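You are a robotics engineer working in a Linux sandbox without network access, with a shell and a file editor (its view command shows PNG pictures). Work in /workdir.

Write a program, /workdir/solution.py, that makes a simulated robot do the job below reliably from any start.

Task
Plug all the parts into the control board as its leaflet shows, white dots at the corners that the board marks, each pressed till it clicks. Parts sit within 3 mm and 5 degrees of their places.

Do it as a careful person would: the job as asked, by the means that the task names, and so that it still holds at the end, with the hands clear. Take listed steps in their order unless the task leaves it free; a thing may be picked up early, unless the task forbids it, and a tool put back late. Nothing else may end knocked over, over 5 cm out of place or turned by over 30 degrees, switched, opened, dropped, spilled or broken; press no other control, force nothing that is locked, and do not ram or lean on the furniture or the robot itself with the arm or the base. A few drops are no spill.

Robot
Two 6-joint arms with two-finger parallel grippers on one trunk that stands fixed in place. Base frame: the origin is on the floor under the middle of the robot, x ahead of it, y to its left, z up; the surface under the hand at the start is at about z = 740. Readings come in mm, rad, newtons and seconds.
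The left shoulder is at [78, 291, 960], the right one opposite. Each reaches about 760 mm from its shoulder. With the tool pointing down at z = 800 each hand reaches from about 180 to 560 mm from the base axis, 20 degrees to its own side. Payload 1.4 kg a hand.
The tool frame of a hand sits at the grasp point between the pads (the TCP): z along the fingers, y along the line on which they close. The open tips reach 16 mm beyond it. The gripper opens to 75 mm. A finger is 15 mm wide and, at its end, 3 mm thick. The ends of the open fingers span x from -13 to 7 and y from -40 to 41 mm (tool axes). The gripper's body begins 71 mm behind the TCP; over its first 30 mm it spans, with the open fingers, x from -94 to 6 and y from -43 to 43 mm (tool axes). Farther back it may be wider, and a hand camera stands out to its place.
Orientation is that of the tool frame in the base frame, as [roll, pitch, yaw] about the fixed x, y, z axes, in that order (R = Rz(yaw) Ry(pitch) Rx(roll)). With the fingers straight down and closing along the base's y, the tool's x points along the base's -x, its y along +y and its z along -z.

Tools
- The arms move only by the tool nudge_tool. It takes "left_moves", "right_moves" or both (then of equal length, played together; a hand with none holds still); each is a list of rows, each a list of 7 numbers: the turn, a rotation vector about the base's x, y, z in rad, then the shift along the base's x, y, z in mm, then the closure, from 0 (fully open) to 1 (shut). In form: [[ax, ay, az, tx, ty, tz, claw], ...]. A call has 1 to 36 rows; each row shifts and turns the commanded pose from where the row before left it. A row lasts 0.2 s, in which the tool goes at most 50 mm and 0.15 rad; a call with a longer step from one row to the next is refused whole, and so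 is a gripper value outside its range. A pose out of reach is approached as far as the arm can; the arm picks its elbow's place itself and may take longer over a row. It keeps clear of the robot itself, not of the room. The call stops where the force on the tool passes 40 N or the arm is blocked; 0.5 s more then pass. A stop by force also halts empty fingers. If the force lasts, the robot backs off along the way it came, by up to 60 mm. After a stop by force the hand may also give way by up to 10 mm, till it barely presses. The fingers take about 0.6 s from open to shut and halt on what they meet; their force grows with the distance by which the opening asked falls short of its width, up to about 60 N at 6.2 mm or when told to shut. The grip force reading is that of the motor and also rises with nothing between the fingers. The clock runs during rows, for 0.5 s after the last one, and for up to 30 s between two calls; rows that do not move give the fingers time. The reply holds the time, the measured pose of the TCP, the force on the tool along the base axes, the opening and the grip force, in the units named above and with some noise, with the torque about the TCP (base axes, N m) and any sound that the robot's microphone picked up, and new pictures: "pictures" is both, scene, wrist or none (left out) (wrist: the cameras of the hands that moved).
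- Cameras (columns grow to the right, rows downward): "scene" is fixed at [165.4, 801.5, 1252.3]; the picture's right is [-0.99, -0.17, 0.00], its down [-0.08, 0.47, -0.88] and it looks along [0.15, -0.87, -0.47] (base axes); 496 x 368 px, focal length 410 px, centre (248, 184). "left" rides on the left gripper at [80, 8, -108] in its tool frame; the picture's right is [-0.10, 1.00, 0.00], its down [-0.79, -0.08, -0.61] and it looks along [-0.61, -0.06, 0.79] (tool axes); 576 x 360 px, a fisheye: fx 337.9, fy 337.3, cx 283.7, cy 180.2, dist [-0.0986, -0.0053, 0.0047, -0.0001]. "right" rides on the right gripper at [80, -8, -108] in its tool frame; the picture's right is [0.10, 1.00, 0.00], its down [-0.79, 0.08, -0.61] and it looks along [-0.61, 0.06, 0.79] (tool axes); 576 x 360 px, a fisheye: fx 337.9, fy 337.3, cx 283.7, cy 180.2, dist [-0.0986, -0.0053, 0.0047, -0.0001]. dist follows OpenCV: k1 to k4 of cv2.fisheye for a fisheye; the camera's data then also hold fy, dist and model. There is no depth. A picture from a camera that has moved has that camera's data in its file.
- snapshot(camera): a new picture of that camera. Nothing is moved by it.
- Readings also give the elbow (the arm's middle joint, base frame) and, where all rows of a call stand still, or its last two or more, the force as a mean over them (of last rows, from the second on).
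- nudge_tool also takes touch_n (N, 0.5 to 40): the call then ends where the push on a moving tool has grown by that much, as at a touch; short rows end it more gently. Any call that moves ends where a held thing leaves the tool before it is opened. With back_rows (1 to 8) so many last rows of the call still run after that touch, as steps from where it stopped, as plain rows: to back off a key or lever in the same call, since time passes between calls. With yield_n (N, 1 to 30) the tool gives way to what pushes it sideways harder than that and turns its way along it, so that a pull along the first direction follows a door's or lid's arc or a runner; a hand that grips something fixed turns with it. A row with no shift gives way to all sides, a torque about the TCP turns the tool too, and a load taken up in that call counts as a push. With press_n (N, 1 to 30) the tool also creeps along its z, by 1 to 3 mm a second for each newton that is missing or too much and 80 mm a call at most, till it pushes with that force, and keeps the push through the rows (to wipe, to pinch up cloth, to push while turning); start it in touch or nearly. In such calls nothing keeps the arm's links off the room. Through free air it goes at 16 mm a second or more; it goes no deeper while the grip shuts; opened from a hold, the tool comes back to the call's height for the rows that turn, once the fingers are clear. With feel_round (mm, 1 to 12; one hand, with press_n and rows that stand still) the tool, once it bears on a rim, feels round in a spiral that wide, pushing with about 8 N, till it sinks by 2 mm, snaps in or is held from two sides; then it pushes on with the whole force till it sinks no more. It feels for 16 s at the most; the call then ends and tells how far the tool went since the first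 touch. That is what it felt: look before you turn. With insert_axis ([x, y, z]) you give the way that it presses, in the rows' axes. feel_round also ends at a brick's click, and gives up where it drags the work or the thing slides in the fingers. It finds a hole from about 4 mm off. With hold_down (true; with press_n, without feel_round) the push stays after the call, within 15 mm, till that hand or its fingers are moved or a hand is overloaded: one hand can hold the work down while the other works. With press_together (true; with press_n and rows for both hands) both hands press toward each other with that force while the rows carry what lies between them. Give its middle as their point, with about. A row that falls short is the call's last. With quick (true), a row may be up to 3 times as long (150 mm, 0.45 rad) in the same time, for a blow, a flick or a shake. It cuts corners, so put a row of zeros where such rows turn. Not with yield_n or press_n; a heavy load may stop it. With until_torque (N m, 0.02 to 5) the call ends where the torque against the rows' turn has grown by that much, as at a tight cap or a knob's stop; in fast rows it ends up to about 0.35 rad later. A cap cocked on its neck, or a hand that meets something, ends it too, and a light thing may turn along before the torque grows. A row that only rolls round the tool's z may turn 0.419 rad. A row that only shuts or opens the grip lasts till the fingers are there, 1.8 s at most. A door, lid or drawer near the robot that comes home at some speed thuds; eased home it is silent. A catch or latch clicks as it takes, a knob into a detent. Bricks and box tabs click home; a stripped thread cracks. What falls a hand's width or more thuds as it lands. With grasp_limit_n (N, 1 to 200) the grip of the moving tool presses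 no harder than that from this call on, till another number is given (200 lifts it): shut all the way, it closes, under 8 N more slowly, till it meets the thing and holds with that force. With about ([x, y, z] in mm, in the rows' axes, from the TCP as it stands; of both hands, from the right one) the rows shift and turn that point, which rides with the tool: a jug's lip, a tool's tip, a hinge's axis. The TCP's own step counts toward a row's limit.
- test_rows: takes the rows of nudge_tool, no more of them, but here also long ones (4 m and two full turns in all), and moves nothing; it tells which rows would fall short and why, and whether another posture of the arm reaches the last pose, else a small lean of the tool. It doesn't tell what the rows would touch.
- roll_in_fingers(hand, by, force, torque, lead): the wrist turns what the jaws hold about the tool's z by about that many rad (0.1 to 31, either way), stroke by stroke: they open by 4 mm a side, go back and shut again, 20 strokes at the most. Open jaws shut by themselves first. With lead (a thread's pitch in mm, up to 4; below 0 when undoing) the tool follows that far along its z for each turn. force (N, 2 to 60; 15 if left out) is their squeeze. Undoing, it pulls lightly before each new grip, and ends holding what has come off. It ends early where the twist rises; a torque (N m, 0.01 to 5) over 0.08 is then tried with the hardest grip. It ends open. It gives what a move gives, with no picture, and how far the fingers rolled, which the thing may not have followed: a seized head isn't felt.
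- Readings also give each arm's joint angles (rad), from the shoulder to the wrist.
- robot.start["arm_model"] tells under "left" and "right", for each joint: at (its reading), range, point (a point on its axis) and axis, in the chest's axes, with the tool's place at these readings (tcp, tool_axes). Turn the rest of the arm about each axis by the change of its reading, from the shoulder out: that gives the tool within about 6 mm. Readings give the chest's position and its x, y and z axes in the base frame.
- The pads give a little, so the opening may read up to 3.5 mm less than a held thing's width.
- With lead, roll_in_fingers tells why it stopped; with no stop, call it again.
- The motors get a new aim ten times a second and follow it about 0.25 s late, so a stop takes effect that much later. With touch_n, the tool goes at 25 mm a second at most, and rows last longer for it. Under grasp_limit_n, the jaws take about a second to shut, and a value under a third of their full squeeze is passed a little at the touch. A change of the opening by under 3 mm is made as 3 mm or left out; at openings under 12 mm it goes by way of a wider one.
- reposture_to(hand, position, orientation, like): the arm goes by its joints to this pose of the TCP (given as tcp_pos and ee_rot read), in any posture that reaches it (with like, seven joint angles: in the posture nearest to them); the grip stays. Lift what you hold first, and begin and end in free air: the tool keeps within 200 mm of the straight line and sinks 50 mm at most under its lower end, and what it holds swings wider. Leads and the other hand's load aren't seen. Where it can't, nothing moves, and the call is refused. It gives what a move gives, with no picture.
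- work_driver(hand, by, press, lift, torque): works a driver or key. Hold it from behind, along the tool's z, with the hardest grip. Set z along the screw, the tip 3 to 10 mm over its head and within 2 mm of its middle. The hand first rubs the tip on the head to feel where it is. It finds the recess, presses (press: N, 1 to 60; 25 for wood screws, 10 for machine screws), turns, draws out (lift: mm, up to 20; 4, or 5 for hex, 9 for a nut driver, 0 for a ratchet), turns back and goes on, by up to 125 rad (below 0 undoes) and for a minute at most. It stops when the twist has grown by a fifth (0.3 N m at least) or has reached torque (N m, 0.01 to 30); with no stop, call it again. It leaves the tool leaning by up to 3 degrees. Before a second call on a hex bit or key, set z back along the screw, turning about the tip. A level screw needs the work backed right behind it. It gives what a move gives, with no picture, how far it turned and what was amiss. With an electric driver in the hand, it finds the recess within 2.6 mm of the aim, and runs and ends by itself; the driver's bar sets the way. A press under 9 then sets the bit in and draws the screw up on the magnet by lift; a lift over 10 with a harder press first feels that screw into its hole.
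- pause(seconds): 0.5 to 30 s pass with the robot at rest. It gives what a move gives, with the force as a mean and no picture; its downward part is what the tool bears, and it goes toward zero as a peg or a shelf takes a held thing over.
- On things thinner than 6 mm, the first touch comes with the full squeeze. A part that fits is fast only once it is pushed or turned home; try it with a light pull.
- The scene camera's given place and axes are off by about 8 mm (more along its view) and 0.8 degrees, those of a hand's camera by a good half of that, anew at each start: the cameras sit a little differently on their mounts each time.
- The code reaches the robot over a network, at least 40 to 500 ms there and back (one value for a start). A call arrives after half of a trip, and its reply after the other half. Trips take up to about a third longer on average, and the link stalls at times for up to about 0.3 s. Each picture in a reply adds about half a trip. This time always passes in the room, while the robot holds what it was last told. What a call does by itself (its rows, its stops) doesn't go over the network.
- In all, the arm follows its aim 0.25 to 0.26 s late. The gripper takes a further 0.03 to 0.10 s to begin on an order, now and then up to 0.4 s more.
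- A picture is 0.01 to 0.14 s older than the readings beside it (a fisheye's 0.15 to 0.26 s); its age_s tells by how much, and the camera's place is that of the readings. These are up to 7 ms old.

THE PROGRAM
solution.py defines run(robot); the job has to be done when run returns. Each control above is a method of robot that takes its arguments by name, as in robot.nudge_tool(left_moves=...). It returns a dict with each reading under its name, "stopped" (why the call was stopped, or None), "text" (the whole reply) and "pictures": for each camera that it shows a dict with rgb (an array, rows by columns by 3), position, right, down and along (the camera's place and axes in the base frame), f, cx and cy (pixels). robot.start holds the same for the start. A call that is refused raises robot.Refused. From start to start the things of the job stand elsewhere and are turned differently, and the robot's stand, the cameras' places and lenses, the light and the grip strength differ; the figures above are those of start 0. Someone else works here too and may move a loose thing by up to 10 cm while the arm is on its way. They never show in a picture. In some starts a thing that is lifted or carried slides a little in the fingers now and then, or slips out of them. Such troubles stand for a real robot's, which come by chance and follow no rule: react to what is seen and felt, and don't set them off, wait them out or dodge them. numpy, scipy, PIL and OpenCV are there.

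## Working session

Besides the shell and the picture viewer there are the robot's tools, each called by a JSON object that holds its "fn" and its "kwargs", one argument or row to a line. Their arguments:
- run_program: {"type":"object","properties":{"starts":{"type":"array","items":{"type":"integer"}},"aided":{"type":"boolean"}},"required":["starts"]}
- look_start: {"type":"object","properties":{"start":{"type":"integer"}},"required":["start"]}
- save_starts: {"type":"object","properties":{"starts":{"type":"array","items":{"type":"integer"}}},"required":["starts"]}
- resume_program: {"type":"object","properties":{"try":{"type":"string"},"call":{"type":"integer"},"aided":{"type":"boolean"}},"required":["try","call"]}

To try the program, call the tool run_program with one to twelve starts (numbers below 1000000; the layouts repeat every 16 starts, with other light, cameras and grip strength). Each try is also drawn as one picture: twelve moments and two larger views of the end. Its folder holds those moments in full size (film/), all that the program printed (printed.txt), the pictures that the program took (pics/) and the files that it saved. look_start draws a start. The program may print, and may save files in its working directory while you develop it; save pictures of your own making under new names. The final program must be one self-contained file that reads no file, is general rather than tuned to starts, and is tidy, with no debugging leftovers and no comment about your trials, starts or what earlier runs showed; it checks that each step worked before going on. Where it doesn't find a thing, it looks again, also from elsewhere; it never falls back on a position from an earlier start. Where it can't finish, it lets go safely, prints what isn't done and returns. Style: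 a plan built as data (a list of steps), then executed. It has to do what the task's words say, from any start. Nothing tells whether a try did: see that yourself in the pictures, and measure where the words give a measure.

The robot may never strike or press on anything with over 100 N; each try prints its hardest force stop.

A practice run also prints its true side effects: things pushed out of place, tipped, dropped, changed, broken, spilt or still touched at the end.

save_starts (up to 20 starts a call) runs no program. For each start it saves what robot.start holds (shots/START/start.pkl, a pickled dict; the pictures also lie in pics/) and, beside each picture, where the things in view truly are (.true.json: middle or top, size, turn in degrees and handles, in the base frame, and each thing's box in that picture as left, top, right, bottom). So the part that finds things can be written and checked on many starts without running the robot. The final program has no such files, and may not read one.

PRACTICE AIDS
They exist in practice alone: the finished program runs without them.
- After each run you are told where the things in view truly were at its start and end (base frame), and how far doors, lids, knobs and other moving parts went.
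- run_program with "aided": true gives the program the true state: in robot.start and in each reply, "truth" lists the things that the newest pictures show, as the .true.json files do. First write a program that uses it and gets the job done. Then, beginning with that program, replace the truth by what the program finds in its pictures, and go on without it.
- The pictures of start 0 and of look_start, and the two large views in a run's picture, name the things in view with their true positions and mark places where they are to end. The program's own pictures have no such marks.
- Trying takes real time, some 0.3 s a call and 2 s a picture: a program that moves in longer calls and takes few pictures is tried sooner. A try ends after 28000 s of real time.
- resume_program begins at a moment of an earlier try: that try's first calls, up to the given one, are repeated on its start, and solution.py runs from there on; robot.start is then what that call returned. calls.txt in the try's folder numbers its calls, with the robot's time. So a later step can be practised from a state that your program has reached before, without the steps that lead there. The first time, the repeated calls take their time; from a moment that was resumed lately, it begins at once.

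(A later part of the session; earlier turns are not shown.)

View /workdir/runs/047_start99/film.png

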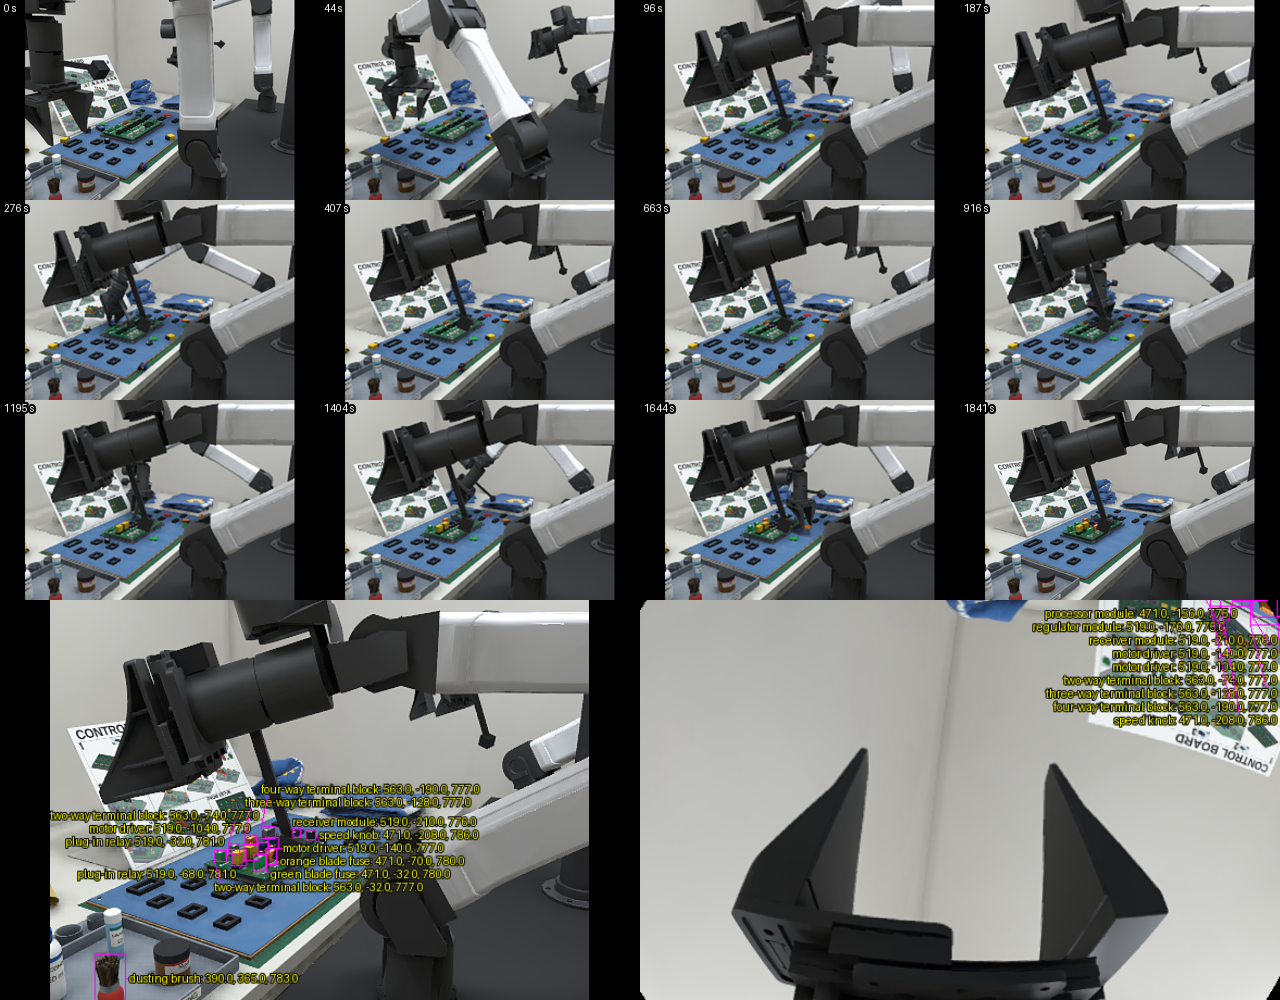

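{"fn": "run_program", "kwargs": {
  "starts": [103,104,105,107,118,122]
}}

```text
start 103: the program ran to its end; ended at 1774 s after 566 calls; force stops 0; side effects: none; picture: runs/048_start103/film.png
truly, at the start (base frame, mm): processor module middle [380.0, 286.0, 758.0], turned -47.0 degrees; regulator module middle [663.0, 347.0, 749.0], turned 174.0 degrees; receiver module middle [659.0, 175.0, 758.0], turned 39.0 degrees; motor driver middle [655.0, 234.0, 756.0], turned -103.0 degrees; motor driver middle [386.0, 74.0, 756.0], turned -41.0 degrees; plug-in relay middle [454.0, 239.0, 756.0], turned 6.0 degrees; plug-in relay middle [533.0, 176.0, 756.0], turned -170.0 degrees; green blade fuse middle [649.0, 61.0, 752.0], turned -115.0 degrees; orange blade fuse middle [399.0, -54.0, 752.0], turned 63.0 degrees; red blade fuse middle [384.0, 145.0, 752.0], turned 94.0 degrees; two-way terminal block middle [628.0, -265.0, 755.0], turned -146.0 degrees; two-way terminal block middle [368.0, -259.0, 755.0], turned -44.0 degrees; three-way terminal block middle [476.0, -178.0, 755.0], turned 19.0 degrees; four-way terminal block middle [358.0, -108.0, 755.0], turned -78.0 degrees; speed knob middle [459.0, 281.0, 756.0], turned -173.0 degrees; control board middle [515.0, 30.0, 768.0], turned -90.0 degrees
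truly, at the end (base frame, mm): processor module middle [471.0, -6.0, 775.0], turned -90.0 degrees; regulator module middle [519.0, -26.0, 775.0], turned -90.0 degrees; receiver module middle [519.0, -60.0, 776.0], turned -90.0 degrees; motor driver middle [519.0, 10.0, 777.0], turned -89.0 degrees; motor driver middle [519.0, 46.0, 777.0], turned -90.0 degrees; plug-in relay middle [519.0, 118.0, 781.0], turned 89.0 degrees; plug-in relay middle [519.0, 82.0, 781.0], turned 89.0 degrees; green blade fuse middle [471.0, 118.0, 780.0], turned 90.0 degrees; orange blade fuse middle [471.0, 80.0, 780.0], turned 89.0 degrees; red blade fuse middle [471.0, 42.0, 780.0], turned 90.0 degrees; two-way terminal block middle [563.0, 118.0, 777.0], turned -90.0 degrees; two-way terminal block middle [563.0, 76.0, 777.0], turned -90.0 degrees; three-way terminal block middle [563.0, 22.0, 777.0], turned -90.0 degrees; four-way terminal block middle [563.0, -40.0, 777.0], turned -91.0 degrees; speed knob middle [471.0, -58.0, 786.0], turned 130.0 degrees; flux jar middle [395.0, 415.0, 765.0], turned -90.0 degrees
All parts have clicked home.

start 104: the program ran to its end; ended at 1827 s after 556 calls; force stops 0; side effects: none; picture: runs/048_start104/film.png
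truly, at the start (base frame, mm): processor module middle [577.0, 239.0, 758.0], turned 165.0 degrees; regulator module middle [611.0, -28.0, 757.0], turned -122.0 degrees; receiver module middle [305.0, 139.0, 758.0], turned -42.0 degrees; motor driver middle [327.0, 75.0, 756.0], turned 165.0 degrees; motor driver middle [343.0, 314.0, 756.0], turned 165.0 degrees; plug-in relay middle [485.0, 273.0, 756.0], turned -32.0 degrees; plug-in relay middle [425.0, -56.0, 756.0], turned -102.0 degrees; green blade fuse middle [310.0, -153.0, 752.0], turned -14.0 degrees; orange blade fuse middle [347.0, -17.0, 752.0], turned -177.0 degrees; red blade fuse middle [290.0, 24.0, 752.0], turned 41.0 degrees; two-way terminal block middle [599.0, -126.0, 755.0], turned -85.0 degrees; two-way terminal block middle [573.0, -210.0, 755.0], turned 33.0 degrees; three-way terminal block middle [475.0, 222.0, 755.0], turned -154.0 degrees; four-way terminal block middle [293.0, -32.0, 755.0], turned -112.0 degrees; speed knob middle [298.0, 334.0, 756.0], turned -25.0 degrees; folded club t-shirt middle [430.0, -368.0, 771.0], turned -89.0 degrees
truly, at the end (base frame, mm): processor module middle [421.0, 44.0, 775.0], turned -90.0 degrees; regulator module middle [469.0, 24.0, 775.0], turned -90.0 degrees; receiver module middle [469.0, -10.0, 776.0], turned -90.0 degrees; motor driver middle [469.0, 60.0, 777.0], turned -90.0 degrees; motor driver middle [469.0, 96.0, 777.0], turned -89.0 degrees; plug-in relay middle [469.0, 168.0, 781.0], turned 89.0 degrees; plug-in relay middle [469.0, 132.0, 781.0], turned 89.0 degrees; green blade fuse middle [421.0, 168.0, 780.0], turned 90.0 degrees; orange blade fuse middle [421.0, 130.0, 780.0], turned 90.0 degrees; red blade fuse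 middle [421.0, 92.0, 781.0], turned 90.0 degrees; two-way terminal block middle [513.0, 126.0, 777.0], turned -90.0 degrees; two-way terminal block middle [513.0, 168.0, 777.0], turned -91.0 degrees; three-way terminal block middle [513.0, 72.0, 777.0], turned -89.0 degrees; four-way terminal block middle [513.0, 10.0, 777.0], turned -89.0 degrees; speed knob middle [421.0, -8.0, 786.0], turned -179.0 degrees; flux jar middle [345.0, 465.0, 765.0], turned -90.0 degrees
All parts have clicked home.

start 105: the program ran to its end; ended at 2054 s after 580 calls; force stops 0; side effects: none; picture: runs/048_start105/film.png
truly, at the start (base frame, mm): processor module middle [308.0, 51.0, 758.0], turned 122.0 degrees; regulator module middle [337.0, 140.0, 757.0], turned 41.0 degrees; receiver module middle [598.0, -134.0, 758.0], turned -168.0 degrees; motor driver middle [468.0, 100.0, 756.0], turned 107.0 degrees; motor driver middle [273.0, 175.0, 748.0], turned 112.0 degrees; plug-in relay middle [510.0, 213.0, 756.0], turned 128.0 degrees; plug-in relay middle [289.0, -170.0, 756.0], turned -174.0 degrees; green blade fuse middle [287.0, -125.0, 752.0], turned 117.0 degrees; orange blade fuse middle [348.0, -122.0, 752.0], turned 153.0 degrees; red blade fuse middle [275.0, -35.0, 749.0], turned -179.0 degrees; two-way terminal block middle [350.0, 20.0, 755.0], turned -20.0 degrees; two-way terminal block middle [408.0, -253.0, 755.0], turned 149.0 degrees; three-way terminal block middle [473.0, -237.0, 755.0], turned -113.0 degrees; four-way terminal block middle [610.0, -343.0, 755.0], turned 95.0 degrees; speed knob middle [320.0, 211.0, 756.0], turned 26.0 degrees; control board middle [465.0, -70.0, 768.0], turned -90.0 degrees
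truly, at the end (base frame, mm): processor module middle [421.0, -106.0, 775.0], turned -90.0 degrees; regulator module middle [469.0, -126.0, 775.0], turned -89.0 degrees; receiver module middle [469.0, -160.0, 776.0], turned -90.0 degrees; motor driver middle [469.0, -90.0, 777.0], turned -90.0 degrees; motor driver middle [469.0, -54.0, 777.0], turned -90.0 degrees; plug-in relay middle [469.0, -18.0, 781.0], turned 89.0 degrees; plug-in relay middle [469.0, 18.0, 781.0], turned 91.0 degrees; green blade fuse middle [421.0, 18.0, 780.0], turned 89.0 degrees; orange blade fuse middle [421.0, -20.0, 780.0], turned 89.0 degrees; red blade fuse middle [421.0, -58.0, 780.0], turned 90.0 degrees; two-way terminal block middle [513.0, 18.0, 777.0], turned -91.0 degrees; two-way terminal block middle [513.0, -24.0, 777.0], turned -90.0 degrees; three-way terminal block middle [513.0, -78.0, 777.0], turned -91.0 degrees; four-way terminal block middle [513.0, -140.0, 777.0], turned -91.0 degrees; speed knob middle [421.0, -158.0, 786.0], turned 16.0 degrees; dusting brush middle [340.0, 415.0, 783.0], turned -90.0 degrees
All parts have clicked home.

start 107: the program ran to its end; ended at 1641 s after 521 calls; force stops 0; side effects: none; picture: runs/048_start107/film.png
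truly, at the start (base frame, mm): processor module middle [593.0, 310.0, 758.0], turned 165.0 degrees; regulator module middle [314.0, 59.0, 748.0], turned -47.0 degrees; receiver module middle [627.0, 99.0, 758.0], turned -87.0 degrees; motor driver middle [654.0, 268.0, 756.0], turned -97.0 degrees; motor driver middle [412.0, 341.0, 751.0], turned -178.0 degrees; plug-in relay middle [518.0, 303.0, 756.0], turned -63.0 degrees; plug-in relay middle [377.0, -24.0, 756.0], turned 66.0 degrees; green blade fuse middle [623.0, -119.0, 752.0], turned -39.0 degrees; orange blade fuse middle [445.0, -143.0, 752.0], turned -90.0 degrees; red blade fuse middle [345.0, -198.0, 752.0], turned 88.0 degrees; two-way terminal block middle [385.0, 136.0, 755.0], turned -34.0 degrees; two-way terminal block middle [369.0, -96.0, 755.0], turned -18.0 degrees; three-way terminal block middle [688.0, -246.0, 751.0], turned 68.0 degrees; four-way terminal block middle [382.0, -184.0, 755.0], turned -89.0 degrees; speed knob middle [325.0, 270.0, 752.0], turned -177.0 degrees; folded club t-shirt middle [480.0, -418.0, 771.0], turned -89.0 degrees
truly, at the end (base frame, mm): processor module middle [471.0, -6.0, 775.0], turned -90.0 degrees; regulator module middle [519.0, -26.0, 775.0], turned -89.0 degrees; receiver module middle [519.0, -60.0, 776.0], turned -89.0 degrees; motor driver middle [519.0, 10.0, 777.0], turned -90.0 degrees; motor driver middle [519.0, 46.0, 777.0], turned -91.0 degrees; plug-in relay middle [519.0, 82.0, 781.0], turned 90.0 degrees; plug-in relay middle [519.0, 118.0, 781.0], turned 89.0 degrees; green blade fuse middle [471.0, 118.0, 780.0], turned 91.0 degrees; orange blade fuse middle [471.0, 80.0, 780.0], turned 90.0 degrees; red blade fuse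 middle [471.0, 42.0, 781.0], turned 90.0 degrees; two-way terminal block middle [563.0, 76.0, 777.0], turned -91.0 degrees; two-way terminal block middle [563.0, 118.0, 777.0], turned -90.0 degrees; three-way terminal block middle [563.0, 22.0, 777.0], turned -90.0 degrees; four-way terminal block middle [563.0, -40.0, 777.0], turned -90.0 degrees; speed knob middle [471.0, -58.0, 786.0], turned 35.0 degrees; flux jar middle [395.0, 415.0, 765.0], turned -90.0 degrees
All parts have clicked home.

start 118: the program ran to its end; ended at 2107 s after 543 calls; force stops 0; side effects: none; picture: runs/048_start118/film.png
truly, at the start (base frame, mm): processor module middle [396.0, -20.0, 758.0], turned 96.0 degrees; regulator module middle [324.0, 256.0, 753.0], turned -66.0 degrees; receiver module middle [347.0, -7.0, 758.0], turned 124.0 degrees; motor driver middle [327.0, 120.0, 753.0], turned -172.0 degrees; motor driver middle [406.0, 185.0, 756.0], turned -157.0 degrees; plug-in relay middle [363.0, 60.0, 756.0], turned 175.0 degrees; plug-in relay middle [349.0, 188.0, 756.0], turned -145.0 degrees; green blade fuse middle [570.0, -310.0, 752.0], turned -146.0 degrees; orange blade fuse middle [320.0, -263.0, 748.0], turned 172.0 degrees; red blade fuse middle [644.0, -42.0, 752.0], turned 50.0 degrees; two-way terminal block middle [656.0, 54.0, 755.0], turned 72.0 degrees; two-way terminal block middle [501.0, -258.0, 755.0], turned -122.0 degrees; three-way terminal block middle [691.0, -265.0, 751.0], turned 142.0 degrees; four-way terminal block middle [386.0, -245.0, 755.0], turned 158.0 degrees; speed knob middle [582.0, 114.0, 756.0], turned -74.0 degrees; control board middle [515.0, -20.0, 768.0], turned -90.0 degrees
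truly, at the end (base frame, mm): processor module middle [470.0, -56.0, 775.0], turned -90.0 degrees; regulator module middle [519.0, -76.0, 775.0], turned -90.0 degrees; receiver module middle [519.0, -110.0, 776.0], turned -90.0 degrees; motor driver middle [518.0, -40.0, 777.0], turned -90.0 degrees; motor driver middle [518.0, -4.0, 777.0], turned -90.0 degrees; plug-in relay middle [518.0, 68.0, 781.0], turned 90.0 degrees; plug-in relay middle [518.0, 32.0, 781.0], turned 90.0 degrees; green blade fuse middle [470.0, 68.0, 780.0], turned 90.0 degrees; orange blade fuse middle [470.0, 30.0, 780.0], turned 90.0 degrees; red blade fuse middle [471.0, -8.0, 780.0], turned 90.0 degrees; two-way terminal block middle [562.0, 68.0, 777.0], turned -90.0 degrees; two-way terminal block middle [563.0, 26.0, 777.0], turned -90.0 degrees; three-way terminal block middle [563.0, -28.0, 777.0], turned -89.0 degrees; four-way terminal block middle [563.0, -90.0, 777.0], turned -90.0 degrees; speed knob middle [471.0, -108.0, 786.0], turned 14.0 degrees; flux jar middle [395.0, 365.0, 765.0], turned -90.0 degrees
All parts have clicked home.

start 122: the program ran to its end; ended at 2111 s after 578 calls; force stops 0; side effects: none; picture: runs/048_start122/film.png
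truly, at the start (base frame, mm): processor module middle [377.0, 139.0, 755.0], turned 119.0 degrees; regulator module middle [694.0, 4.0, 757.0], turned 104.0 degrees; receiver module middle [691.0, -67.0, 758.0], turned 57.0 degrees; motor driver middle [679.0, 49.0, 756.0], turned -114.0 degrees; motor driver middle [423.0, 46.0, 756.0], turned 10.0 degrees; plug-in relay middle [445.0, 131.0, 756.0], turned -176.0 degrees; plug-in relay middle [436.0, -74.0, 756.0], turned -51.0 degrees; green blade fuse middle [375.0, 46.0, 749.0], turned -171.0 degrees; orange blade fuse middle [436.0, -121.0, 752.0], turned -148.0 degrees; red blade fuse middle [509.0, -222.0, 752.0], turned 77.0 degrees; two-way terminal block middle [703.0, -340.0, 755.0], turned 110.0 degrees; two-way terminal block middle [409.0, -196.0, 755.0], turned 52.0 degrees; three-way terminal block middle [398.0, -328.0, 755.0], turned 93.0 degrees; four-way terminal block middle [619.0, -280.0, 755.0], turned 116.0 degrees; speed knob middle [387.0, -145.0, 756.0], turned 155.0 degrees; dusting brush middle [440.0, 415.0, 783.0], turned -90.0 degrees
truly, at the end (base frame, mm): processor module middle [519.0, -107.0, 775.0], turned -90.0 degrees; regulator module middle [567.0, -127.0, 776.0], turned -90.0 degrees; receiver module middle [567.0, -160.0, 776.0], turned -89.0 degrees; motor driver middle [567.0, -54.0, 777.0], turned -90.0 degrees; motor driver middle [567.0, -90.0, 777.0], turned -89.0 degrees; plug-in relay middle [567.0, -18.0, 781.0], turned 89.0 degrees; plug-in relay middle [567.0, 18.0, 781.0], turned 90.0 degrees; green blade fuse middle [519.0, 17.0, 780.0], turned 90.0 degrees; orange blade fuse middle [519.0, -21.0, 780.0], turned 90.0 degrees; red blade fuse middle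 [519.0, -59.0, 781.0], turned 91.0 degrees; two-way terminal block middle [612.0, -24.0, 777.0], turned -89.0 degrees; two-way terminal block middle [612.0, 18.0, 777.0], turned -89.0 degrees; three-way terminal block middle [612.0, -78.0, 777.0], turned -90.0 degrees; four-way terminal block middle [612.0, -140.0, 777.0], turned -90.0 degrees; speed knob middle [519.0, -159.0, 786.0], turned -117.0 degrees; dusting brush middle [440.0, 415.0, 783.0], turned -90.0 degrees
All parts have clicked home.
```

```bash
cd /workdir; cmp solution.py final.py && cmp solution.py runs/048_start122/solution.py && cmp solution.py runs/047_start96/solution.py && echo same; cat runs/04[78]_*/printed.txt | sort | uniq -c
python3 - <<'E'
import glob,cv2,numpy as np
ims=[]
for r in ['047_start96','047_start101','048_start104','048_start122']:
    f=sorted(glob.glob(f'runs/{r}/pics/*.png')+glob.glob(f'runs/{r}/pics/*.jpg'))[-1]; print(f)
    ims.append(cv2.resize(cv2.imread(f)[::-1,::-1][40:330,100:480],None,fx=2,fy=2,interpolation=cv2.INTER_CUBIC))
cv2.imwrite('v/end.png',np.vstack([np.hstack(ims[:2]),np.hstack(ims[2:])]))
E
```

```text
same
     12 All parts have clicked home.
runs/047_start96/pics/618_left.png
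runs/047_start101/pics/608_left.png
runs/048_start104/pics/612_left.png
runs/048_start122/pics/637_right.png
```

View /workdir/v/end.png

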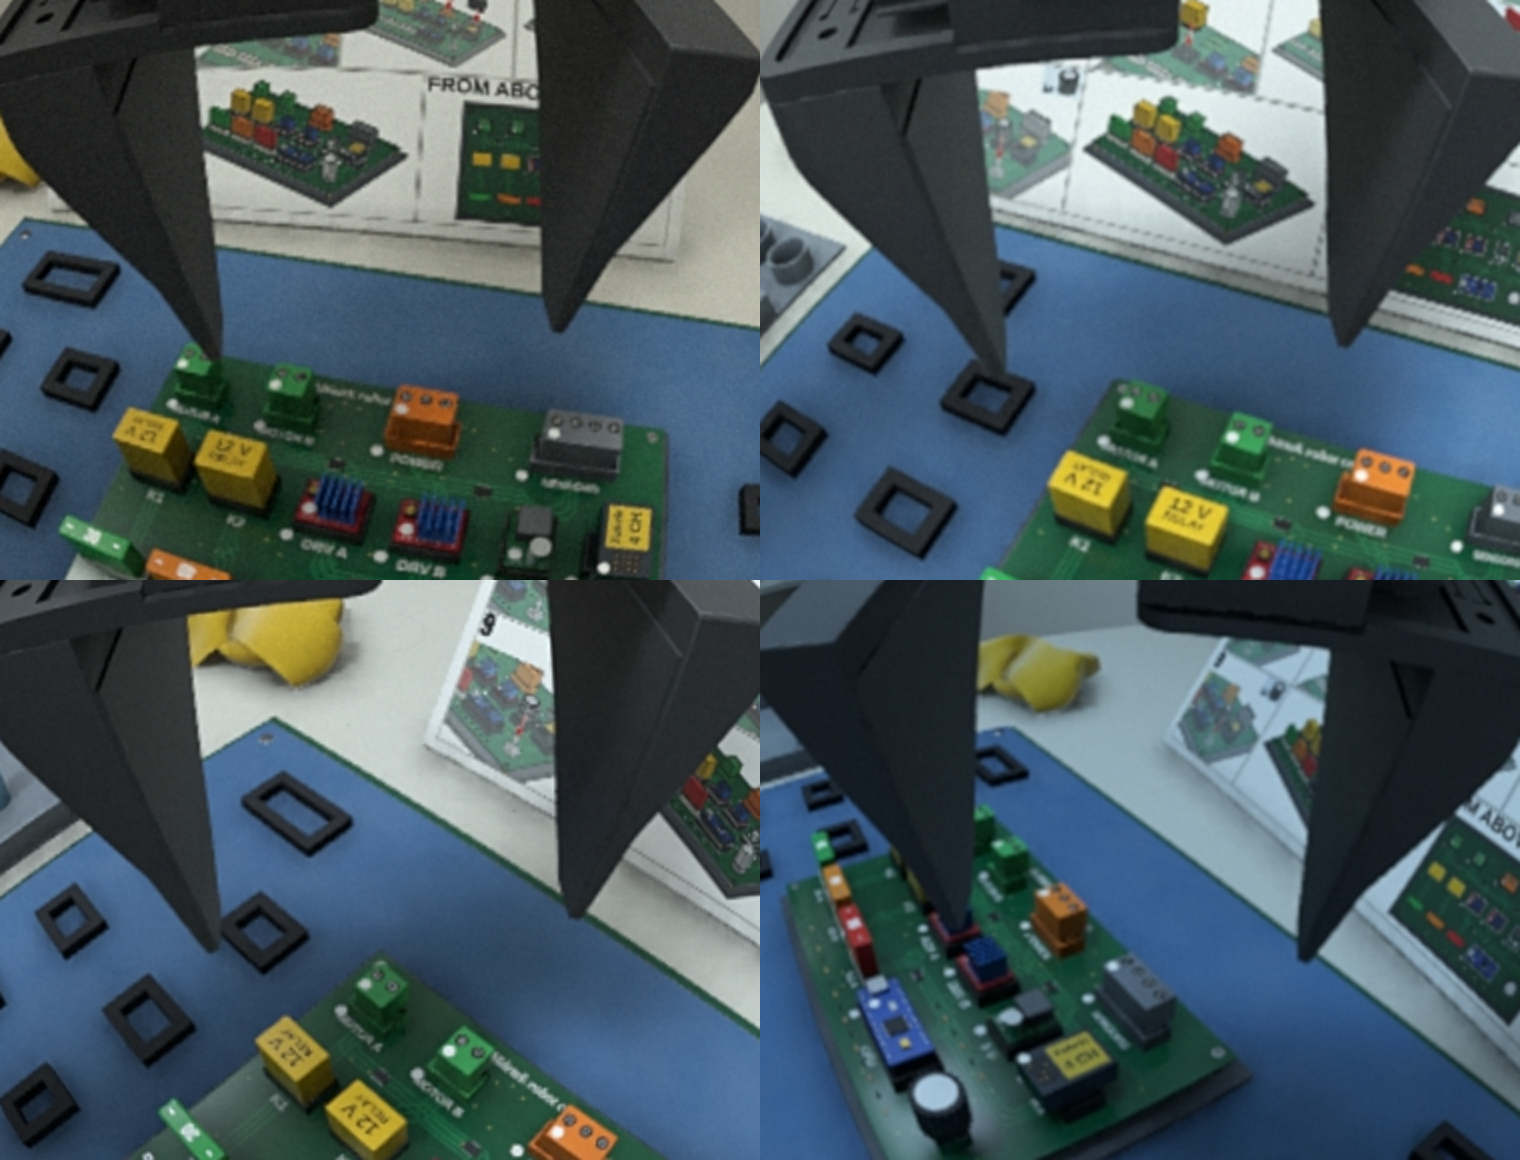

